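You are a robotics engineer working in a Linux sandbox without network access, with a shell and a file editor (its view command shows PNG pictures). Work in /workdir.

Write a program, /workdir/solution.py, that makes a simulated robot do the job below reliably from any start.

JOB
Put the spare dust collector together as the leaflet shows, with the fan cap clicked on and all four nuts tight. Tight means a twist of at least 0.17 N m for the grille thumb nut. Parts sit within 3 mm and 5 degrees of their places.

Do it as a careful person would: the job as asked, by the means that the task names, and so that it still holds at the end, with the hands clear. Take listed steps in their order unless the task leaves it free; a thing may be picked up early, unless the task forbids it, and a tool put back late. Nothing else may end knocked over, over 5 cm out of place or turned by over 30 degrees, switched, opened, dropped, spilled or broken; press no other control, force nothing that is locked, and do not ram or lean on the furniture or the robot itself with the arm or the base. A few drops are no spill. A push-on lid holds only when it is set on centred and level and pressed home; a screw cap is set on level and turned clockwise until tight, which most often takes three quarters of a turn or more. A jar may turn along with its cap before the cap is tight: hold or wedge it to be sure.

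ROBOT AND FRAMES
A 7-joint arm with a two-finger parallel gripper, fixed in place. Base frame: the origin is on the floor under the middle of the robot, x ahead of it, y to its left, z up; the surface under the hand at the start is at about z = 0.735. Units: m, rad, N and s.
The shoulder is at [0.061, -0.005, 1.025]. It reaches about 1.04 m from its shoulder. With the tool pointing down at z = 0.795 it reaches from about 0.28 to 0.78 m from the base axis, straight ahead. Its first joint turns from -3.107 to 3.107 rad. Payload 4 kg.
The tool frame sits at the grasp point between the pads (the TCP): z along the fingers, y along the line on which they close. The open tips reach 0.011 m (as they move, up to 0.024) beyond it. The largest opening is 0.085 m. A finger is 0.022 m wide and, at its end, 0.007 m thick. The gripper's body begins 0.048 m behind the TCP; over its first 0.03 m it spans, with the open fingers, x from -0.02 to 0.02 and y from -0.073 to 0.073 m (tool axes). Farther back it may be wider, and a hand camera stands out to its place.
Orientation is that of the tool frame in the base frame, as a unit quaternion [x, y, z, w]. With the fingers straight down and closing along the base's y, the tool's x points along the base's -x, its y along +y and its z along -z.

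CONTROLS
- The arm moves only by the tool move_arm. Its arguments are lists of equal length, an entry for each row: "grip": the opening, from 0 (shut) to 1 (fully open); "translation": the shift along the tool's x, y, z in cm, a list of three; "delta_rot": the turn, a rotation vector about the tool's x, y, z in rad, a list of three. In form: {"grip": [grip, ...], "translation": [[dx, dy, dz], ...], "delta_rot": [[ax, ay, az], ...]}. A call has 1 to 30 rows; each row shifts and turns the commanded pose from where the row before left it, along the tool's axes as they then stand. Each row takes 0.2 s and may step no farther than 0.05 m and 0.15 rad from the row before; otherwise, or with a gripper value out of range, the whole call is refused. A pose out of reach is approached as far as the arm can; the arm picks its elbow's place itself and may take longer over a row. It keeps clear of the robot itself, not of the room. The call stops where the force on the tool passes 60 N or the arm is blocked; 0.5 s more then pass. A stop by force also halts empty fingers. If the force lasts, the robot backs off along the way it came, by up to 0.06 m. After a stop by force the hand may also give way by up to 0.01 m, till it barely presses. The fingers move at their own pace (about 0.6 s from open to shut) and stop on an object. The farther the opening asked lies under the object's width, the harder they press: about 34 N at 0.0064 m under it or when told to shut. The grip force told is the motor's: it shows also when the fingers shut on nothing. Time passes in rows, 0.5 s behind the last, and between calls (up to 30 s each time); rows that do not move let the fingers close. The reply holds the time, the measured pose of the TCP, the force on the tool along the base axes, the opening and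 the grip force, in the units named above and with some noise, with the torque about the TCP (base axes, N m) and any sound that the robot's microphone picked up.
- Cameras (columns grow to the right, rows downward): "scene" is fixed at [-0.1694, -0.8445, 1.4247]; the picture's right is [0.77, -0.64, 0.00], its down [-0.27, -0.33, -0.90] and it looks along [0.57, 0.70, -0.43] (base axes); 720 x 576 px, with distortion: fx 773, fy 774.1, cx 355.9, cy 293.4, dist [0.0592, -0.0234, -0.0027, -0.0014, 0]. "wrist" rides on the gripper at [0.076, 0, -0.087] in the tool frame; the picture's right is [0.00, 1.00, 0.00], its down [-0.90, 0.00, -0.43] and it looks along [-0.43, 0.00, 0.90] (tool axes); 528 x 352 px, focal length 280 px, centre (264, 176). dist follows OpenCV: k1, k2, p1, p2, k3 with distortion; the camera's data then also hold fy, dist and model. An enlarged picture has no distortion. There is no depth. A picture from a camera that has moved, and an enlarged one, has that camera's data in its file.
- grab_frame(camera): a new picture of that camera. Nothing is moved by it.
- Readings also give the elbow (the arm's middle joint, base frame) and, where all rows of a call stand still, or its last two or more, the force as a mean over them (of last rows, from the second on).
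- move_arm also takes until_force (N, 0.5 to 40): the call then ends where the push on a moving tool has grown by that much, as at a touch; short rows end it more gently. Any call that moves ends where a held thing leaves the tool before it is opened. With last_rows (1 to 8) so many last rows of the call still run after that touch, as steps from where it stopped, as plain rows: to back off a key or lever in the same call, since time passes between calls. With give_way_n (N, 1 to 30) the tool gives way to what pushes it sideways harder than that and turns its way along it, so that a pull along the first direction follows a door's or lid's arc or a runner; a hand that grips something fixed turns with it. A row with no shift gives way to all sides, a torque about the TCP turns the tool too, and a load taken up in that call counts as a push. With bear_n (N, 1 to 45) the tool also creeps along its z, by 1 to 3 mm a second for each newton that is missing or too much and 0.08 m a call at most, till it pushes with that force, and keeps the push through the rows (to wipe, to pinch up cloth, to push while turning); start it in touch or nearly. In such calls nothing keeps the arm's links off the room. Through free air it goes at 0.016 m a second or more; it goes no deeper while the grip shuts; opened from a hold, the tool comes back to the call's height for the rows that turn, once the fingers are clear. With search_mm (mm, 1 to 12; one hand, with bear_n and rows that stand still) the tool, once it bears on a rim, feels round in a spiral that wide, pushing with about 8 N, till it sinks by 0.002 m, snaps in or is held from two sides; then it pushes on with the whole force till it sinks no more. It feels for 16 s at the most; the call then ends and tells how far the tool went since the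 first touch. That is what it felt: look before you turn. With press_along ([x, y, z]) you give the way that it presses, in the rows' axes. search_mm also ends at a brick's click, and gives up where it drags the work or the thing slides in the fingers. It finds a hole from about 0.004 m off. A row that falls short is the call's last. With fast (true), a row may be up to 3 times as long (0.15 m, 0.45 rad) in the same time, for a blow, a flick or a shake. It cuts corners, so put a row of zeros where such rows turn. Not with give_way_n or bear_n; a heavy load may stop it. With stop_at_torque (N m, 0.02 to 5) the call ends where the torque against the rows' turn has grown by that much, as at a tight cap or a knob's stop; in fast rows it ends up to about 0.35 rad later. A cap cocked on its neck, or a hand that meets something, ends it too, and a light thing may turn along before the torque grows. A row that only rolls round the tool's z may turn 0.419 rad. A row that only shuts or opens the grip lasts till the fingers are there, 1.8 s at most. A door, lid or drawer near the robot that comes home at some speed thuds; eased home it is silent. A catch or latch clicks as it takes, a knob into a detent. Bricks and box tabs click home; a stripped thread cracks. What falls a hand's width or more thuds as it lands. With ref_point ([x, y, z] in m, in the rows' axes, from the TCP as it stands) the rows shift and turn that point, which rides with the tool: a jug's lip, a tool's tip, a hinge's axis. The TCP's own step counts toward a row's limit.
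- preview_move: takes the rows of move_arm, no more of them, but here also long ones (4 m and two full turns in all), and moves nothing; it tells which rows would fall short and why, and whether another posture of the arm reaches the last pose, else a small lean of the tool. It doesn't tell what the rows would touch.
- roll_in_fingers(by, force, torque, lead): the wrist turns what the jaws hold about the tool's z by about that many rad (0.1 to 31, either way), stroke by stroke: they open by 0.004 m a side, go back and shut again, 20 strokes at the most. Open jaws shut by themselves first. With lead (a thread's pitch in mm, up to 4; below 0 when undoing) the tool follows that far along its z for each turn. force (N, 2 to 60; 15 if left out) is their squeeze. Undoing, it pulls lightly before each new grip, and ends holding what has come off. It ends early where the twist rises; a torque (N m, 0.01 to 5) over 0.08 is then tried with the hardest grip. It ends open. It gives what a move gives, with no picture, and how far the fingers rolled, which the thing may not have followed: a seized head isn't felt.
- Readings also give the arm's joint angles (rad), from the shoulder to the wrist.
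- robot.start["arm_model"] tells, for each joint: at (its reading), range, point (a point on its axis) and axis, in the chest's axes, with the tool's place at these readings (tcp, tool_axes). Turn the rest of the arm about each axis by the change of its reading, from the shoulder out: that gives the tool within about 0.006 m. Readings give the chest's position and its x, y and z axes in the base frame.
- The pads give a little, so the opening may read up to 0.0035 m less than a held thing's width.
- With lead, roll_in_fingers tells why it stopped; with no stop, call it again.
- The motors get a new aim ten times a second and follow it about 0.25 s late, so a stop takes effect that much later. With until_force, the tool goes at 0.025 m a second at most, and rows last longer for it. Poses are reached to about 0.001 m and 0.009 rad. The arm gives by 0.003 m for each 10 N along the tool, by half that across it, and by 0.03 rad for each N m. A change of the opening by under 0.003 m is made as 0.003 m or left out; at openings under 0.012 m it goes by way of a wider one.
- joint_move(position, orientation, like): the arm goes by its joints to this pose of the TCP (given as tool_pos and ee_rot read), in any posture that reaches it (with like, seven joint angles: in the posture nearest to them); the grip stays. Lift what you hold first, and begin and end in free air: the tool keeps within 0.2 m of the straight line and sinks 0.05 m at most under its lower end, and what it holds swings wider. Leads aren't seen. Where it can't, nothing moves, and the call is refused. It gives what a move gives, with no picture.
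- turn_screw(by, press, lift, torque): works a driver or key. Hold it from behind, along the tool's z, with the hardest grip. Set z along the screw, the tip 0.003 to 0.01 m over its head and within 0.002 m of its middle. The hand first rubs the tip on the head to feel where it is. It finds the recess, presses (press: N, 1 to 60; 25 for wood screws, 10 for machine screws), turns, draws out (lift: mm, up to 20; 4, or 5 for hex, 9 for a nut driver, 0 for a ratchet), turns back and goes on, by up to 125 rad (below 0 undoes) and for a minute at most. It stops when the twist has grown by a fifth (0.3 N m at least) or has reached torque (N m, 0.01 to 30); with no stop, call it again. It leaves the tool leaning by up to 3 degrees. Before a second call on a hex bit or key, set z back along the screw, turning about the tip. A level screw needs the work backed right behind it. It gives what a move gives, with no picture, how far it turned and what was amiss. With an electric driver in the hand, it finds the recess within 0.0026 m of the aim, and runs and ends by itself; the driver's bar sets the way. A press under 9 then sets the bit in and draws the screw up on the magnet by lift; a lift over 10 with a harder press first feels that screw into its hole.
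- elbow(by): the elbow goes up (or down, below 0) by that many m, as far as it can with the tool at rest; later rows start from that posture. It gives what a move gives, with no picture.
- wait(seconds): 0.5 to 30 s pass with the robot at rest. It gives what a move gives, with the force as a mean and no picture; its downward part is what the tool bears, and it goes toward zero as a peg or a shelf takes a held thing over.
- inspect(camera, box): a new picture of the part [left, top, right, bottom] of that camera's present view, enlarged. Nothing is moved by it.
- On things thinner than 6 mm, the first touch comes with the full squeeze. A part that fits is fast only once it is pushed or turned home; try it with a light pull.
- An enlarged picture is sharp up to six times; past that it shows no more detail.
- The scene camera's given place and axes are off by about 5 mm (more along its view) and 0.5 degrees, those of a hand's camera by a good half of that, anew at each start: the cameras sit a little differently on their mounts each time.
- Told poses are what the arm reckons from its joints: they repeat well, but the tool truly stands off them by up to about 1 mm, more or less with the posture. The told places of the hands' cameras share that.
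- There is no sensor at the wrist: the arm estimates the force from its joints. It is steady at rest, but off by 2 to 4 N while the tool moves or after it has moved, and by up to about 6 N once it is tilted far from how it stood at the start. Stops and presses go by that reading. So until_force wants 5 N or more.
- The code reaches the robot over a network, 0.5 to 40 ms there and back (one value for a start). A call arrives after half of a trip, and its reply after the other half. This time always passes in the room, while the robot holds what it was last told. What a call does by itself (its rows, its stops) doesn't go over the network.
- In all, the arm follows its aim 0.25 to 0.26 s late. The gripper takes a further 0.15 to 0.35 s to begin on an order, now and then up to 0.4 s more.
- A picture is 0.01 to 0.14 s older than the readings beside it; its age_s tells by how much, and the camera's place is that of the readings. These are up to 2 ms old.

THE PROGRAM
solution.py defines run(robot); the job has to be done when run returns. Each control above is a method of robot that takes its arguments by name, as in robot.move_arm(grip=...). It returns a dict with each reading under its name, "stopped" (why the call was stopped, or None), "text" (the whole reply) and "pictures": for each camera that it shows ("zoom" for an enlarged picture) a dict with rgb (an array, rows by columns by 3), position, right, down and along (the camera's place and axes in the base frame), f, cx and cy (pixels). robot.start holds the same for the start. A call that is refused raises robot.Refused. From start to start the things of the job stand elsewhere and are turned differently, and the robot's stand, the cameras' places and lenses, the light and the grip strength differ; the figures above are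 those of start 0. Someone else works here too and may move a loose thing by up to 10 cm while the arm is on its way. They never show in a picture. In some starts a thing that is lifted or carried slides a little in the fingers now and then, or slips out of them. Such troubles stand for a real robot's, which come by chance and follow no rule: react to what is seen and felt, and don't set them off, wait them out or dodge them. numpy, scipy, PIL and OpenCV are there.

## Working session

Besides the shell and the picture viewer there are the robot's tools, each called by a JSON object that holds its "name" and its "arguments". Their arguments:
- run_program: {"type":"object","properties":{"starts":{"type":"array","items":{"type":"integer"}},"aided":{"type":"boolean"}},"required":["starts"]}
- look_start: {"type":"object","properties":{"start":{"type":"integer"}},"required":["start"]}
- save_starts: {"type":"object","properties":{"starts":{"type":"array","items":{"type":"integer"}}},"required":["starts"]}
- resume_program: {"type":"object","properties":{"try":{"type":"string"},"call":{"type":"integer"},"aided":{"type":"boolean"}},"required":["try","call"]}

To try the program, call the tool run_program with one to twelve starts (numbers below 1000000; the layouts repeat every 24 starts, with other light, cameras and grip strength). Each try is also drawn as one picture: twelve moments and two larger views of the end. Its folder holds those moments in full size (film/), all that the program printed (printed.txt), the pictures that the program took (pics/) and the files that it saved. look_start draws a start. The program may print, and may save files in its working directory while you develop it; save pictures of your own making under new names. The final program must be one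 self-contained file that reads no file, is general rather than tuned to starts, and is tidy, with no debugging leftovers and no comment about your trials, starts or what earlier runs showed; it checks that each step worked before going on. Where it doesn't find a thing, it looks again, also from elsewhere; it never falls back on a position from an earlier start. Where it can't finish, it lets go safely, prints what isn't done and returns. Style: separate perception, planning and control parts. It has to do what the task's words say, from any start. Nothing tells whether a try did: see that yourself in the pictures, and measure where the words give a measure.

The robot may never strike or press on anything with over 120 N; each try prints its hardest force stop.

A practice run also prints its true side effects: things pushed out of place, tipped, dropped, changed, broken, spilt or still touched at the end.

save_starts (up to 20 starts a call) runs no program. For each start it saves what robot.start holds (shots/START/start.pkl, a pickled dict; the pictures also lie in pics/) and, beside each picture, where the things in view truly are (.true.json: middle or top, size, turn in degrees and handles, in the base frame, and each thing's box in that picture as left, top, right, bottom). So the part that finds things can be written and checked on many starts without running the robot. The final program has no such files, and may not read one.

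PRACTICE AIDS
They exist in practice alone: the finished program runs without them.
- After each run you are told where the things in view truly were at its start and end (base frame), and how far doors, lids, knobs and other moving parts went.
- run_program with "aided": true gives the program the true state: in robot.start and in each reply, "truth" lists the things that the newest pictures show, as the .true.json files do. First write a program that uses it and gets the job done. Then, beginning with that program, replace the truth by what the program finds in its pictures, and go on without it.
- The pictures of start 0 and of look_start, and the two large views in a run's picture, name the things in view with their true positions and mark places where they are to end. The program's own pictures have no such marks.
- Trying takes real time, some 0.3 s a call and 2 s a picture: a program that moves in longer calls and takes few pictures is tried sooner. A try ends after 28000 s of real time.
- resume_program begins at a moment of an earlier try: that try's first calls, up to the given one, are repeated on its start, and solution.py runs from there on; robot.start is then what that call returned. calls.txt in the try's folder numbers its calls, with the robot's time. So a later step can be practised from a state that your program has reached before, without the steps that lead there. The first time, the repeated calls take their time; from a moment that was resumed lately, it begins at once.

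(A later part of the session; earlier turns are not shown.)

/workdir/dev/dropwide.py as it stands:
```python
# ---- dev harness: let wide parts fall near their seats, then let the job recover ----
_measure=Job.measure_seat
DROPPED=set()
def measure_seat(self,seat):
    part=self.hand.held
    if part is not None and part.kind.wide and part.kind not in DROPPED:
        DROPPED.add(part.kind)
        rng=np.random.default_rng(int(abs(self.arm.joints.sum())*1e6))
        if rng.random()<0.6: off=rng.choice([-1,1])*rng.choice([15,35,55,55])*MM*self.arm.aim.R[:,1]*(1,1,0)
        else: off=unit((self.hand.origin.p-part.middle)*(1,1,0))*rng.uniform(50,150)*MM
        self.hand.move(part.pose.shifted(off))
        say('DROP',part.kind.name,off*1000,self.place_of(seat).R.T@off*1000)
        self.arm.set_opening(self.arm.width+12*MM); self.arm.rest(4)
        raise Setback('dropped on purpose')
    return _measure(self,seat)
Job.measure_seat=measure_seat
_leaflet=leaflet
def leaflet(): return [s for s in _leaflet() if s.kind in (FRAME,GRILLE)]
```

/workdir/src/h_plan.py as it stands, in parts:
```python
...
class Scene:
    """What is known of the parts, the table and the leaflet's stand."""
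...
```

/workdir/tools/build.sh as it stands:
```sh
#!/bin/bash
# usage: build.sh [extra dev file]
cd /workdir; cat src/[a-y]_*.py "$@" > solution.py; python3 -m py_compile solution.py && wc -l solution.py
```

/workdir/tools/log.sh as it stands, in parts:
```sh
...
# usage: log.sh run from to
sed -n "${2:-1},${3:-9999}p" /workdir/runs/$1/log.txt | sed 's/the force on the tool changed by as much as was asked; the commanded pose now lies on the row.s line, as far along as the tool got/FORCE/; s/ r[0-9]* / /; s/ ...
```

{"name": "run_program", "arguments": {"starts": [200,202,204,205,206,207,208,213,214,215], "aided": true}}

```text
start 200: the program ran to its end; ended at 303 s after 172 calls; force stops 0; side effects: none; picture: runs/032_start200/film.png
truly, at the start (base frame, m): dust collector housing middle [0.55, -0.068, 0.784], turned 13.0 degrees; fan motor middle [0.518, 0.155, 0.76], turned 1.0 degrees; fan wheel middle [0.679, 0.179, 0.747], turned -90.0 degrees; spacer sleeve middle [0.785, -0.058, 0.76], turned -118.0 degrees; spacer sleeve middle [0.769, -0.325, 0.764], turned 155.0 degrees; spacer sleeve middle [0.729, -0.123, 0.76], turned -168.0 degrees; spacer sleeve middle [0.67, -0.334, 0.764], turned -1.0 degrees; filter frame middle [0.695, 0.348, 0.75], turned -90.0 degrees; pleated filter middle [0.561, 0.264, 0.747], turned -166.0 degrees; pleated filter middle [0.548, -0.487, 0.747], turned 67.0 degrees; slotted grille middle [0.765, -0.479, 0.756], turned 95.0 degrees; wrist rest middle [0.763, 0.182, 0.751], turned -90.0 degrees; fan cap middle [0.407, 0.151, 0.74], turned 24.0 degrees; grille thumb nut middle [0.593, -0.248, 0.746], turned -90.0 degrees; grille thumb nut middle [0.631, -0.306, 0.746], turned 24.0 degrees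; grille thumb nut middle [0.547, -0.381, 0.746], turned -100.0 degrees
truly, at the end (base frame, m): dust collector housing middle [0.55, -0.068, 0.784], turned 13.0 degrees; fan motor middle [0.517, 0.176, 0.76], turned 12.0 degrees; fan wheel middle [0.668, 0.231, 0.747], turned -32.0 degrees; spacer sleeve middle [0.785, -0.058, 0.76], turned -118.0 degrees; spacer sleeve middle [0.769, -0.325, 0.764], turned 155.0 degrees; spacer sleeve middle [0.729, -0.123, 0.76], turned -168.0 degrees; spacer sleeve middle [0.67, -0.334, 0.764], turned -1.0 degrees; filter frame middle [0.55, -0.068, 0.807], turned -167.0 degrees; pleated filter middle [0.561, 0.264, 0.747], turned -166.0 degrees; pleated filter middle [0.548, -0.487, 0.747], turned 67.0 degrees; slotted grille middle [0.55, -0.068, 0.827], turned 12.0 degrees; wrist rest middle [0.763, 0.182, 0.751], turned -90.0 degrees; fan cap middle [0.407, 0.151, 0.74], turned 24.0 degrees; grille thumb nut middle [0.593, -0.248, 0.746], turned -90.0 degrees; grille thumb nut middle [0.631, -0.306, 0.746], turned 24.0 degrees; grille thumb nut middle [0.547, -0.381, 0.746], turned -100.0 degrees
The dust collector is assembled.

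start 202: the program ran to its end; ended at 281 s after 173 calls; force stops 0; side effects: none; picture: runs/032_start202/film.png
truly, at the start (base frame, m): dust collector housing middle [0.588, 0.104, 0.784], turned -42.0 degrees; fan motor middle [0.583, 0.424, 0.76], turned -92.0 degrees; fan wheel middle [0.717, 0.332, 0.748], turned -92.0 degrees; spacer sleeve middle [0.766, 0.069, 0.76], turned 163.0 degrees; spacer sleeve middle [0.738, -0.133, 0.764], turned 63.0 degrees; spacer sleeve middle [0.738, -0.001, 0.76], turned -39.0 degrees; spacer sleeve middle [0.666, -0.134, 0.764], turned -80.0 degrees; filter frame middle [0.738, 0.5, 0.75], turned -92.0 degrees; pleated filter middle [0.586, 0.546, 0.747], turned 147.0 degrees; pleated filter middle [0.603, -0.315, 0.747], turned 0.0 degrees; slotted grille middle [0.752, -0.254, 0.756], turned -97.0 degrees; wrist rest middle [0.8, 0.332, 0.751], turned -92.0 degrees; fan cap middle [0.516, 0.331, 0.74], turned 161.0 degrees; grille thumb nut middle [0.643, -0.098, 0.746], turned -90.0 degrees; grille thumb nut middle [0.629, -0.195, 0.746], turned -19.0 degrees; grille thumb nut middle [0.594, -0.074, 0.746], turned -22.0 degrees
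truly, at the end (base frame, m): dust collector housing middle [0.588, 0.104, 0.784], turned -42.0 degrees; fan motor middle [0.583, 0.424, 0.76], turned -92.0 degrees; fan wheel middle [0.717, 0.332, 0.748], turned -92.0 degrees; spacer sleeve middle [0.766, 0.069, 0.76], turned 163.0 degrees; spacer sleeve middle [0.738, -0.133, 0.764], turned 63.0 degrees; spacer sleeve middle [0.744, -0.006, 0.76], turned -43.0 degrees; spacer sleeve middle [0.666, -0.134, 0.764], turned -80.0 degrees; filter frame middle [0.588, 0.105, 0.807], turned -42.0 degrees; pleated filter middle [0.586, 0.546, 0.747], turned 147.0 degrees; pleated filter middle [0.603, -0.315, 0.747], turned 0.0 degrees; slotted grille middle [0.589, 0.105, 0.827], turned -42.0 degrees; wrist rest middle [0.8, 0.332, 0.751], turned -92.0 degrees; fan cap middle [0.516, 0.331, 0.74], turned 161.0 degrees; grille thumb nut middle [0.646, -0.102, 0.746], turned -93.0 degrees; grille thumb nut middle [0.629, -0.195, 0.746], turned -19.0 degrees; grille thumb nut middle [0.594, -0.074, 0.746], turned -22.0 degrees
The dust collector is assembled.

start 204: the program ran to its end; ended at 313 s after 192 calls; force stops 0; side effects: none; picture: runs/032_start204/film.png
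truly, at the start (base frame, m): dust collector housing middle [0.62, 0.219, 0.784], turned 20.0 degrees; fan motor middle [0.382, 0.565, 0.757], turned 15.0 degrees; fan wheel middle [0.634, 0.426, 0.747], turned 83.0 degrees; spacer sleeve middle [0.778, 0.065, 0.76], turned 123.0 degrees; spacer sleeve middle [0.586, 0.012, 0.764], turned -60.0 degrees; spacer sleeve middle [0.756, 0.141, 0.76], turned 33.0 degrees; spacer sleeve middle [0.757, -0.059, 0.764], turned -139.0 degrees; filter frame middle [0.695, 0.598, 0.75], turned -90.0 degrees; pleated filter middle [0.567, 0.644, 0.747], turned 9.0 degrees; pleated filter middle [0.551, -0.25, 0.747], turned -11.0 degrees; slotted grille middle [0.781, -0.228, 0.754], turned 67.0 degrees; wrist rest middle [0.763, 0.432, 0.751], turned -90.0 degrees; fan cap middle [0.362, 0.366, 0.74], turned -163.0 degrees; grille thumb nut middle [0.534, 0.062, 0.742], turned 94.0 degrees; grille thumb nut middle [0.578, -0.037, 0.746], turned -155.0 degrees; grille thumb nut middle [0.416, -0.201, 0.742], turned 123.0 degrees
truly, at the end (base frame, m): dust collector housing middle [0.62, 0.219, 0.784], turned 20.0 degrees; fan motor middle [0.382, 0.565, 0.757], turned 15.0 degrees; fan wheel middle [0.634, 0.426, 0.747], turned 83.0 degrees; spacer sleeve middle [0.778, 0.065, 0.76], turned 123.0 degrees; spacer sleeve middle [0.586, 0.012, 0.764], turned -60.0 degrees; spacer sleeve middle [0.756, 0.141, 0.76], turned 33.0 degrees; spacer sleeve middle [0.757, -0.059, 0.764], turned -139.0 degrees; filter frame middle [0.62, 0.219, 0.807], turned 19.0 degrees; pleated filter middle [0.567, 0.644, 0.747], turned 9.0 degrees; pleated filter middle [0.551, -0.25, 0.747], turned -11.0 degrees; slotted grille middle [0.621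, 0.219, 0.827], turned 19.0 degrees; wrist rest middle [0.763, 0.432, 0.751], turned -90.0 degrees; fan cap middle [0.362, 0.366, 0.74], turned -163.0 degrees; grille thumb nut middle [0.534, 0.062, 0.742], turned 94.0 degrees; grille thumb nut middle [0.578, -0.037, 0.746], turned -155.0 degrees; grille thumb nut middle [0.416, -0.201, 0.742], turned 123.0 degrees
The dust collector is assembled.

start 205: the program ran to its end; ended at 300 s after 173 calls; force stops 0; side effects: none; picture: runs/032_start205/film.png
truly, at the start (base frame, m): dust collector housing middle [0.646, 0.129, 0.784], turned -1.0 degrees; fan motor middle [0.55, 0.358, 0.76], turned -90.0 degrees; fan wheel middle [0.679, 0.379, 0.747], turned -90.0 degrees; spacer sleeve middle [0.638, -0.028, 0.764], turned 68.0 degrees; spacer sleeve middle [0.633, -0.09, 0.764], turned -180.0 degrees; spacer sleeve middle [0.705, 0.251, 0.76], turned -25.0 degrees; spacer sleeve middle [0.628, -0.128, 0.764], turned -68.0 degrees; filter frame middle [0.695, 0.548, 0.75], turned -90.0 degrees; pleated filter middle [0.553, 0.55, 0.747], turned 0.0 degrees; pleated filter middle [0.567, -0.232, 0.747], turned -17.0 degrees; slotted grille middle [0.695, -0.248, 0.756], turned -90.0 degrees; wrist rest middle [0.763, 0.382, 0.751], turned -90.0 degrees; fan cap middle [0.444, 0.521, 0.74], turned -169.0 degrees; grille thumb nut middle [0.589, 0.012, 0.742], turned 12.0 degrees; grille thumb nut middle [0.676, -0.138, 0.746], turned -38.0 degrees; grille thumb nut middle [0.426, -0.025, 0.742], turned -128.0 degrees
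truly, at the end (base frame, m): dust collector housing middle [0.646, 0.129, 0.784], turned -1.0 degrees; fan motor middle [0.55, 0.358, 0.76], turned -90.0 degrees; fan wheel middle [0.679, 0.379, 0.747], turned -90.0 degrees; spacer sleeve middle [0.614, -0.116, 0.747], turned 158.0 degrees; spacer sleeve middle [0.645, -0.133, 0.747], turned -154.0 degrees; spacer sleeve middle [0.705, 0.251, 0.76], turned -25.0 degrees; spacer sleeve middle [0.628, -0.155, 0.747], turned 2.0 degrees; filter frame middle [0.646, 0.13, 0.807], turned -1.0 degrees; pleated filter middle [0.553, 0.55, 0.747], turned 0.0 degrees; pleated filter middle [0.567, -0.232, 0.747], turned -17.0 degrees; slotted grille middle [0.647, 0.129, 0.827], turned -1.0 degrees; wrist rest middle [0.763, 0.382, 0.751], turned -90.0 degrees; fan cap middle [0.444, 0.521, 0.74], turned -169.0 degrees; grille thumb nut middle [0.589, 0.012, 0.742], turned 12.0 degrees; grille thumb nut middle [0.677, -0.138, 0.746], turned -39.0 degrees; grille thumb nut middle [0.426, -0.025, 0.742], turned -128.0 degrees
The dust collector is assembled.

start 206: the program ran to its end; ended at 257 s after 160 calls; force stops 0; side effects: none; picture: runs/032_start206/film.png
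truly, at the start (base frame, m): dust collector housing middle [0.596, 0.112, 0.784], turned -174.0 degrees; fan motor middle [0.556, 0.378, 0.76], turned 156.0 degrees; fan wheel middle [0.679, 0.329, 0.747], turned -90.0 degrees; spacer sleeve middle [0.73, 0.112, 0.76], turned 142.0 degrees; spacer sleeve middle [0.768, -0.15, 0.764], turned -176.0 degrees; spacer sleeve middle [0.757, -0.012, 0.76], turned -162.0 degrees; spacer sleeve middle [0.662, -0.189, 0.764], turned -118.0 degrees; filter frame middle [0.695, 0.498, 0.75], turned -90.0 degrees; pleated filter middle [0.553, 0.5, 0.747], turned 0.0 degrees; pleated filter middle [0.56, -0.239, 0.747], turned 8.0 degrees; slotted grille middle [0.725, -0.316, 0.756], turned -7.0 degrees; wrist rest middle [0.763, 0.332, 0.751], turned -90.0 degrees; fan cap middle [0.397, 0.381, 0.74], turned 131.0 degrees; grille thumb nut middle [0.626, -0.159, 0.746], turned -95.0 degrees; grille thumb nut middle [0.705, -0.132, 0.746], turned -105.0 degrees; grille thumb nut middle [0.498, -0.323, 0.746], turned -133.0 degrees
truly, at the end (base frame, m): dust collector housing middle [0.596, 0.112, 0.784], turned -174.0 degrees; fan motor middle [0.556, 0.378, 0.76], turned 156.0 degrees; fan wheel middle [0.688, 0.352, 0.747], turned -83.0 degrees; spacer sleeve middle [0.768, -0.15, 0.764], turned -176.0 degrees; spacer sleeve middle [0.662, -0.189, 0.764], turned -118.0 degrees; filter frame middle [0.596, 0.111, 0.807], turned 6.0 degrees; pleated filter middle [0.553, 0.5, 0.747], turned 0.0 degrees; pleated filter middle [0.56, -0.239, 0.747], turned 8.0 degrees; slotted grille middle [0.596, 0.111, 0.827], turned -173.0 degrees; wrist rest middle [0.763, 0.332, 0.751], turned -90.0 degrees; fan cap middle [0.397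, 0.381, 0.74], turned 131.0 degrees; grille thumb nut middle [0.626, -0.159, 0.746], turned -95.0 degrees; grille thumb nut middle [0.705, -0.132, 0.746], turned -105.0 degrees; grille thumb nut middle [0.498, -0.323, 0.746], turned -133.0 degrees; grille thumb nut middle [0.546, -0.074, 0.746], turned 10.0 degrees; grille parts tray middle [0.635, -0.229, 0.741], turned -91.0 degrees
The dust collector is assembled.

start 207: the program ran to its end; ended at 339 s after 198 calls; force stops 0; side effects: none; picture: runs/032_start207/film.png
truly, at the start (base frame, m): dust collector housing middle [0.538, 0.157, 0.784], turned 132.0 degrees; fan motor middle [0.55, 0.526, 0.76], turned -94.0 degrees; fan wheel middle [0.655, 0.396, 0.748], turned -172.0 degrees; spacer sleeve middle [0.734, 0.178, 0.76], turned 70.0 degrees; spacer sleeve middle [0.631, -0.142, 0.764], turned -99.0 degrees; spacer sleeve middle [0.681, 0.262, 0.76], turned 88.0 degrees; spacer sleeve middle [0.694, -0.088, 0.764], turned -153.0 degrees; filter frame middle [0.695, 0.548, 0.75], turned -90.0 degrees; pleated filter middle [0.386, 0.335, 0.743], turned 140.0 degrees; pleated filter middle [0.545, -0.307, 0.747], turned 125.0 degrees; slotted grille middle [0.695, -0.248, 0.756], turned -90.0 degrees; wrist rest middle [0.763, 0.382, 0.751], turned -90.0 degrees; fan cap middle [0.543, 0.45, 0.744], turned 70.0 degrees; grille thumb nut middle [0.576, -0.127, 0.746], turned -95.0 degrees; grille thumb nut middle [0.766, -0.124, 0.746], turned -30.0 degrees; grille thumb nut middle [0.421, -0.014, 0.742], turned 45.0 degrees
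truly, at the end (base frame, m): dust collector housing middle [0.538, 0.157, 0.784], turned 132.0 degrees; fan motor middle [0.55, 0.526, 0.76], turned -94.0 degrees; fan wheel middle [0.655, 0.397, 0.748], turned -172.0 degrees; spacer sleeve middle [0.734, 0.178, 0.76], turned 70.0 degrees; spacer sleeve middle [0.631, -0.142, 0.764], turned -99.0 degrees; spacer sleeve middle [0.681, 0.262, 0.76], turned 88.0 degrees; spacer sleeve middle [0.694, -0.088, 0.764], turned -153.0 degrees; filter frame middle [0.537, 0.157, 0.807], turned -48.0 degrees; pleated filter middle [0.356, 0.372, 0.743], turned 134.0 degrees; pleated filter middle [0.545, -0.307, 0.747], turned 125.0 degrees; slotted grille middle [0.537, 0.157, 0.827], turned 132.0 degrees; wrist rest middle [0.763, 0.382, 0.751], turned -90.0 degrees; fan cap middle [0.543, 0.45, 0.744], turned 70.0 degrees; grille thumb nut middle [0.576, -0.127, 0.746], turned -95.0 degrees; grille thumb nut middle [0.766, -0.124, 0.746], turned -30.0 degrees; grille thumb nut middle [0.421, -0.014, 0.742], turned 45.0 degrees
The dust collector is assembled.

start 208: the program ran to its end; ended at 323 s after 205 calls; force stops 0; side effects: none; picture: runs/032_start208/film.png
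truly, at the start (base frame, m): dust collector housing middle [0.551, 0.261, 0.784], turned -38.0 degrees; fan motor middle [0.361, 0.443, 0.757], turned 112.0 degrees; fan wheel middle [0.679, 0.479, 0.747], turned -90.0 degrees; spacer sleeve middle [0.749, 0.219, 0.76], turned 6.0 degrees; spacer sleeve middle [0.586, 0.055, 0.764], turned -13.0 degrees; spacer sleeve middle [0.663, 0.036, 0.764], turned 39.0 degrees; spacer sleeve middle [0.691, -0.024, 0.764], turned -12.0 degrees; filter frame middle [0.626, 0.636, 0.75], turned 0.0 degrees; pleated filter middle [0.353, 0.604, 0.743], turned -155.0 degrees; pleated filter middle [0.542, -0.103, 0.747], turned 1.0 degrees; slotted grille middle [0.695, -0.148, 0.756], turned -90.0 degrees; wrist rest middle [0.763, 0.482, 0.751], turned -90.0 degrees; fan cap middle [0.509, 0.438, 0.744], turned 100.0 degrees; grille thumb nut middle [0.764, 0.008, 0.746], turned 21.0 degrees; grille thumb nut middle [0.587, 0.01, 0.746], turned 61.0 degrees; grille thumb nut middle [0.46, 0.073, 0.742], turned -24.0 degrees
truly, at the end (base frame, m): dust collector housing middle [0.551, 0.261, 0.784], turned -38.0 degrees; fan motor middle [0.361, 0.443, 0.757], turned 112.0 degrees; fan wheel middle [0.679, 0.479, 0.747], turned -90.0 degrees; spacer sleeve middle [0.749, 0.219, 0.76], turned 6.0 degrees; spacer sleeve middle [0.586, 0.055, 0.764], turned -13.0 degrees; spacer sleeve middle [0.663, 0.036, 0.764], turned 39.0 degrees; spacer sleeve middle [0.691, -0.024, 0.764], turned -12.0 degrees; filter frame middle [0.551, 0.261, 0.807], turned 142.0 degrees; pleated filter middle [0.353, 0.604, 0.743], turned -155.0 degrees; pleated filter middle [0.542, -0.103, 0.747], turned 1.0 degrees; slotted grille middle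 [0.551, 0.261, 0.827], turned -38.0 degrees; wrist rest middle [0.763, 0.482, 0.751], turned -90.0 degrees; fan cap middle [0.509, 0.438, 0.744], turned 100.0 degrees; grille thumb nut middle [0.764, 0.008, 0.746], turned 21.0 degrees; grille thumb nut middle [0.587, 0.01, 0.746], turned 61.0 degrees; grille thumb nut middle [0.46, 0.073, 0.742], turned -24.0 degrees
The dust collector is assembled.

start 213: the program ran to its end; ended at 298 s after 178 calls; force stops 0; side effects: none; picture: runs/032_start213/film.png
truly, at the start (base frame, m): dust collector housing middle [0.616, 0.079, 0.784], turned -116.0 degrees; fan motor middle [0.463, 0.411, 0.757], turned -77.0 degrees; fan wheel middle [0.679, 0.329, 0.747], turned -90.0 degrees; spacer sleeve middle [0.707, -0.1, 0.764], turned 48.0 degrees; spacer sleeve middle [0.689, -0.139, 0.764], turned -38.0 degrees; spacer sleeve middle [0.775, 0.083, 0.76], turned 91.0 degrees; spacer sleeve middle [0.694, -0.176, 0.764], turned -120.0 degrees; filter frame middle [0.695, 0.498, 0.75], turned -90.0 degrees; pleated filter middle [0.552, 0.363, 0.747], turned 30.0 degrees; pleated filter middle [0.532, -0.172, 0.747], turned -1.0 degrees; slotted grille middle [0.695, -0.298, 0.756], turned -90.0 degrees; wrist rest middle [0.763, 0.332, 0.751], turned -90.0 degrees; fan cap middle [0.457, 0.509, 0.74], turned -36.0 degrees; grille thumb nut middle [0.593, -0.098, 0.746], turned -90.0 degrees; grille thumb nut middle [0.583, -0.19, 0.746], turned -122.0 degrees; grille thumb nut middle [0.53, -0.287, 0.746], turned 146.0 degrees
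truly, at the end (base frame, m): dust collector housing middle [0.616, 0.079, 0.784], turned -116.0 degrees; fan motor middle [0.463, 0.411, 0.757], turned -77.0 degrees; fan wheel middle [0.679, 0.329, 0.747], turned -90.0 degrees; spacer sleeve middle [0.707, -0.1, 0.764], turned 48.0 degrees; spacer sleeve middle [0.689, -0.139, 0.764], turned -38.0 degrees; spacer sleeve middle [0.775, 0.083, 0.76], turned 91.0 degrees; spacer sleeve middle [0.694, -0.176, 0.764], turned -120.0 degrees; filter frame middle [0.617, 0.079, 0.807], turned -116.0 degrees; pleated filter middle [0.552, 0.363, 0.747], turned 30.0 degrees; pleated filter middle [0.532, -0.172, 0.747], turned -1.0 degrees; slotted grille middle [0.617, 0.079, 0.827], turned -116.0 degrees; wrist rest middle [0.763, 0.332, 0.751], turned -90.0 degrees; fan cap middle [0.457, 0.509, 0.74], turned -36.0 degrees; grille thumb nut middle [0.593, -0.098, 0.746], turned -90.0 degrees; grille thumb nut middle [0.583, -0.19, 0.746], turned -122.0 degrees; grille thumb nut middle [0.53, -0.287, 0.746], turned 146.0 degrees
The dust collector is assembled.

start 214: the program ran to its end; ended at 333 s after 205 calls; force stops 0; side effects: none; picture: runs/032_start214/film.png
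truly, at the start (base frame, m): dust collector housing middle [0.543, 0.247, 0.784], turned 2.0 degrees; fan motor middle [0.362, 0.445, 0.757], turned -21.0 degrees; fan wheel middle [0.679, 0.479, 0.747], turned -90.0 degrees; spacer sleeve middle [0.695, 0.03, 0.764], turned -59.0 degrees; spacer sleeve middle [0.646, -0.058, 0.764], turned -1.0 degrees; spacer sleeve middle [0.637, 0.119, 0.76], turned -1.0 degrees; spacer sleeve middle [0.716, -0.052, 0.764], turned -119.0 degrees; filter frame middle [0.695, 0.648, 0.75], turned -90.0 degrees; pleated filter middle [0.574, 0.684, 0.747], turned 6.0 degrees; pleated filter middle [0.537, -0.128, 0.747], turned -44.0 degrees; slotted grille middle [0.69, -0.166, 0.756], turned -90.0 degrees; wrist rest middle [0.763, 0.482, 0.751], turned -90.0 degrees; fan cap middle [0.406, 0.52, 0.74], turned -61.0 degrees; grille thumb nut middle [0.589, 0.035, 0.746], turned -90.0 degrees; grille thumb nut middle [0.589, -0.023, 0.746], turned -90.0 degrees; grille thumb nut middle [0.547, 0.05, 0.746], turned -58.0 degrees
truly, at the end (base frame, m): dust collector housing middle [0.541, 0.245, 0.784], turned 3.0 degrees; fan motor middle [0.362, 0.445, 0.757], turned -21.0 degrees; fan wheel middle [0.679, 0.479, 0.747], turned -90.0 degrees; spacer sleeve middle [0.695, 0.03, 0.764], turned -59.0 degrees; spacer sleeve middle [0.646, -0.058, 0.764], turned -1.0 degrees; spacer sleeve middle [0.637, 0.119, 0.76], turned -1.0 degrees; spacer sleeve middle [0.716, -0.052, 0.764], turned -119.0 degrees; filter frame middle [0.54, 0.245, 0.807], turned -177.0 degrees; pleated filter middle [0.564, 0.685, 0.747], turned 3.0 degrees; pleated filter middle [0.537, -0.128, 0.747], turned -44.0 degrees; slotted grille middle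 [0.541, 0.246, 0.827], turned 3.0 degrees; wrist rest middle [0.763, 0.482, 0.751], turned -90.0 degrees; fan cap middle [0.406, 0.52, 0.74], turned -61.0 degrees; grille thumb nut middle [0.589, 0.035, 0.746], turned -90.0 degrees; grille thumb nut middle [0.589, -0.023, 0.746], turned -90.0 degrees; grille thumb nut middle [0.547, 0.05, 0.746], turned -58.0 degrees
The dust collector is assembled.

start 215: the program ran to its end; ended at 277 s after 162 calls; force stops 0; side effects: none; picture: runs/032_start215/film.png
truly, at the start (base frame, m): dust collector housing middle [0.595, 0.108, 0.784], turned -22.0 degrees; fan motor middle [0.424, 0.401, 0.757], turned 17.0 degrees; fan wheel middle [0.679, 0.329, 0.748], turned -90.0 degrees; spacer sleeve middle [0.739, 0.0, 0.76], turned -53.0 degrees; spacer sleeve middle [0.673, -0.175, 0.764], turned 145.0 degrees; spacer sleeve middle [0.629, -0.036, 0.76], turned -116.0 degrees; spacer sleeve middle [0.586, -0.035, 0.76], turned 145.0 degrees; filter frame middle [0.615, 0.495, 0.75], turned -4.0 degrees; pleated filter middle [0.405, 0.269, 0.743], turned 83.0 degrees; pleated filter middle [0.573, -0.243, 0.747], turned 2.0 degrees; slotted grille middle [0.786, -0.31, 0.754], turned 161.0 degrees; wrist rest middle [0.744, 0.436, 0.751], turned -90.0 degrees; fan cap middle [0.366, 0.341, 0.74], turned 141.0 degrees; grille thumb nut middle [0.65, -0.288, 0.746], turned 153.0 degrees; grille thumb nut middle [0.592, -0.33, 0.746], turned 53.0 degrees; grille thumb nut middle [0.415, -0.066, 0.742], turned -11.0 degrees
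truly, at the end (base frame, m): dust collector housing middle [0.595, 0.108, 0.784], turned -22.0 degrees; fan motor middle [0.424, 0.401, 0.757], turned 17.0 degrees; fan wheel middle [0.679, 0.329, 0.747], turned -90.0 degrees; spacer sleeve middle [0.739, 0.0, 0.76], turned -53.0 degrees; spacer sleeve middle [0.673, -0.175, 0.764], turned 145.0 degrees; spacer sleeve middle [0.629, -0.036, 0.76], turned -116.0 degrees; spacer sleeve middle [0.586, -0.035, 0.76], turned 145.0 degrees; filter frame middle [0.596, 0.108, 0.807], turned -22.0 degrees; pleated filter middle [0.405, 0.269, 0.743], turned 83.0 degrees; pleated filter middle [0.573, -0.243, 0.747], turned 2.0 degrees; slotted grille middle [0.596, 0.108, 0.827], turned -23.0 degrees; wrist rest middle [0.744, 0.436, 0.751], turned -90.0 degrees; fan cap middle [0.366, 0.341, 0.74], turned 141.0 degrees; grille thumb nut middle [0.65, -0.288, 0.746], turned 153.0 degrees; grille thumb nut middle [0.592, -0.33, 0.746], turned 53.0 degrees; grille thumb nut middle [0.415, -0.066, 0.742], turned -11.0 degrees
The dust collector is assembled.
```

```bash
cd /workdir; for s in 200 202 204 205 206 207 208 213 214 215; do echo "== $s"; grep -h "DROP\|SETBACK\|examine\|trace \|take .* from tilt" runs/032_start$s/log.txt | sed 's/ r[0-9]* / /; s/in-hand.*//; s/  */ /g; s/TRUE.*tilt/T/' | awk '/DROP/{f=1} f' | grep -v "on purpose" | cut -c1-90 | tr '\n' '|' | sed 's/filter frame/F/g; s/ t[0-9][0-9][0-9]* / /g'; echo; done
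```

```text
== 200
#65 DROP F [ 47.88 136.98 -0. ] [ 76.58 123.25 0.01]|#84 examine 0.88 F mid [594.45 92.06 45.46] y-168 T 23|#84 trace True 0 F near [597.23 69.36 858.09] |#90 take F from tilt 23 pitch 0 skew 0 at [0. 0.] w 3.8 ff 23.6 |#110 take grille from tilt 5 pitch 33 skew 0 at [0. 0.] w 14.0 ff 20.2 |#126 take grille from tilt 0 pitch 0 skew 0 at [0. 0.] w 14.0 ff 22.7 |#131 DROP grille [-49.77 93.48 -0. ] [-27.88 102.17 -0.08]|#150 examine 0.96 grille mid [494.33 51.82 62.17] y8 T 35|#150 trace True 0 grille near [498.88 26.42 853.73] |#156 take grille from tilt 35 pitch 0 skew 0 at [0. 0.] w 14.0 ff 17.9 |
== 202
#78 DROP F [-26.15 23.26 -0. ] [-35. 0.05 -0.05]|#101 examine 0.91 F mid [571.25 120.11 97.5 ] y-44 T 21|#101 trace True 0 F near [561.99 127.02 858.79] |#107 take F from tilt 21 pitch 0 skew 0 at [0. 0.] w 4.0 ff 23.6 |#127 take grille from tilt 0 pitch 6 skew 0 at [0. 0.] w 14.0 ff 19.5 |#132 DROP grille [ 40.69 -90.08 -0. ] [ 90.13 -40.58 0.16]|#151 examine 0.97 grille mid [653.44 -0.05 64.26] y-50 T 40|#151 trace True 0 grille near [628.24 14.12 855.11] |#157 take grille from tilt 40 pitch 12 skew 0 at [0. 0.] w 14.0 ff 23.7 |
== 204
#100 DROP F [-142.5 -1.77 -0. ] [-134.82 46.17 0.12]|#119 examine 0.97 F mid [442.97 216.66 11.15] y22 t0 T 0|#119 trace True 0 F near [477.67 217.09 858.07] |#125 take F from tilt 0 pitch 0 skew 0 at [0. 0.] w 3.9 ff 23.8 |#145 take grille from tilt 4 pitch 15 skew 0 at [0. 0.] w 14.0 ff 19.6 |#151 DROP grille [ 44.73 -126.68 -0. ] [ 0.91 -134.34 -0.04]|#170 examine 1.00 grille mid [672.9 66.5 15.79] y19 t3 T 4|#170 trace True 0 grille near [666.37 92.98 854.38] |#176 take grille from tilt 4 pitch 0 skew 0 at [0. 0.] w 14.0 ff 22.9 |
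== 205
#78 DROP F [35. -0.58 0. ] [35. 0.08 0.02]|#101 examine 0.86 F mid [670.24 127.54 98.24] y179 T 21|#101 trace True 0 F near [679.26 127.54 857.82] |#107 take F from tilt 21 pitch 0 skew 0 at [0. 0.] w 3.8 ff 30.5 |#127 take grille from tilt 0 pitch 0 skew 0 at [0. 0.] w 14.0 ff 24.8 |#132 DROP grille [ 9.79 -77.67 -0. ] [ 11.28 -77.47 -0.02]|#151 examine 0.98 grille mid [652.7 -23.41 52.17] y-1 T 30|#151 trace True 0 grille near [655.96 50.88 854.86] |#157 take grille from tilt 30 pitch 0 skew 0 at [0. 0.] w 14.0 ff 29.1 |
== 206
#63 DROP F [ 29.17 120.57 -0. ] [ -42.4 -116.58 -0.04]|#82 examine 0.89 F mid [631.2 266.77 46.91] y178 T 20|#82 trace True 0 F near [624.52 231.08 856.85] |#88 take F from tilt 20 pitch 0 skew 0 at [0. 0.] w 4.1 ff 37.2 |#108 take grille from tilt 0 pitch 6 skew 0 at [0. 0.] w 14.0 ff 29.4 |#113 DROP grille [ -6.02 -13.74 -0. ] [ 7.49 12.99 0. ]|#132 examine 0.00 grille mid [589.8 107.1 107. ] y-174 t5 T 0|#138 examine 0.95 grille mid [590.79 97.72 107.62] y-174 t0 T 0|#138 trace True 1 grille near [591.12 97.68 854.31] |#144 take grille from tilt 0 pitch 0 skew 0 at [0. 0.] w 14.0 ff 27.6 |
== 207
#102 DROP F [-39.27 71.82 -0. ] [ 79.72 -18.57 -0. ]|#121 examine 0.98 F mid [423.2 281.22 15.25] y130 t2 T 3|#121 trace True 0 F near [498.45 229. 858.94] |#127 take F from tilt 3 pitch 0 skew 0 at [0. 0.] w 3.9 ff 29.6 |#147 take grille from tilt 0 pitch 0 skew 0 at [0. 0.] w 14.0 ff 28.1 |#153 DROP grille [ 24.53 -62.56 -0. ] [-63.04 23.27 -0.15]|#176 examine 0.97 grille mid [561.93 95.18 103.44] y130 t8 T 8|#176 trace True 0 grille near [560.03 93.53 851.02] |#182 take grille from tilt 8 pitch 0 skew 0 at [0. 0.] w 14.0 ff 28.1 |
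== 208
#106 DROP F [ 43.46 -33.71 0. ] [55. -0.09 -0.05]|#129 examine 0.85 F mid [567.59 245.77 96.83] y141 T 20|#129 trace True 0 F near [594.21 227.23 856.77] |#135 take F from tilt 21 pitch 0 skew 0 at [0. 0.] w 4.1 ff 20.9 |#155 take grille from tilt 0 pitch 0 skew 0 at [0. 0.] w 13.9 ff 17.8 |#160 DROP grille [ 18.6 -53. -0. ] [ 47.16 -30.53 -0.15]|#183 examine 0.96 grille mid [570.19 209.45 102.8 ] y-38 t9 T 9|#183 trace True 0 grille near [571.14 208.14 854.68] |#189 take grille from tilt 9 pitch 0 skew 0 at [0. 0.] w 13.9 ff 19.5 |
== 213
#63 DROP F [13.41 77.05 -0. ] [-74.91 -22.48 0.09]|#82 examine 0.88 F mid [653.09 197.97 62.35] y56 T 36|#82 trace True 0 F near [630.36 156.57 857.37] |#90 take F from tilt 36 pitch 33 skew 0 at [0. 0.] w 4.0 ff 33.5 |#106 take F from tilt 0 pitch 0 skew 0 at [0. 0.] w 4.0 ff 33.5 |#127 take grille from tilt 0 pitch 0 skew 0 at [0. 0.] w 14.0 ff 27.0 |#132 DROP grille [-24.46 -49.26 0. ] [55. 0.18 0.05]|#156 examine 0.95 grille mid [594.07 30.86 107.2 ] y-117 T 12|#156 trace True 0 grille near [593.05 29.54 855.92] |#162 take grille from tilt 11 pitch 0 skew 0 at [0. 0.] w 14.0 ff 25.0 |
== 214
#106 DROP F [-109.9 22.61 -0. ] [-108.78 27.49 -0.05]|#125 examine 0.82 F mid [388.19 286.19 42.4 ] y-178 T 23|#125 trace True 0 F near [433.02 268.05 858.53] |#131 take F from tilt 23 pitch 0 skew 0 at [0. 0.] w 4.0 ff 24.3 |#153 take grille from tilt 0 pitch 0 skew 0 at [0. 0.] w 14.0 ff 23.1 |#158 DROP grille [-34.95 -1.84 0. ] [-35. -0.04 -0.05]|#181 examine 0.96 grille mid [505.46 242.37 103.83] y3 t9 T 9|#181 trace True 0 grille near [503.41 243.22 855.36] |#187 take grille from tilt 10 pitch 0 skew 0 at [0. 0.] w 14.0 ff 23.0 |
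== 215
#62 DROP F [ 3.1 62.41 -0. ] [-20.84 58.91 -0.15]|#84 examine 0.87 F mid [585.76 141.46 81.97] y-19 T 31|#84 trace True 0 F near [598.44 170.63 858.15] |#90 take F from tilt 31 pitch 0 skew 0 at [0. 0.] w 4.1 ff 36.3 |#110 take grille from tilt 4 pitch 21 skew 0 at [0. 0.] w 14.0 ff 29.2 |#116 DROP grille [ 22.4 -49.41 -0. ] [ 39.55 -37.13 0.04]|#139 examine 0.95 grille mid [617.34 60.66 103.29] y-22 T 11|#139 trace True 0 grille near [618.41 59.22 854.57] |#146 take grille from tilt 11 pitch 0 skew 0 at [0. 0.] w 14.0 ff 26.9 |
```

```bash
cd /workdir
tools/build.sh dev/debug.py; du -sh runs; df -h /workdir | tail -1
```

```text
2425 solution.py
2.4G	runs
/dev/vda        252G  4.0G   78G   5% /
```

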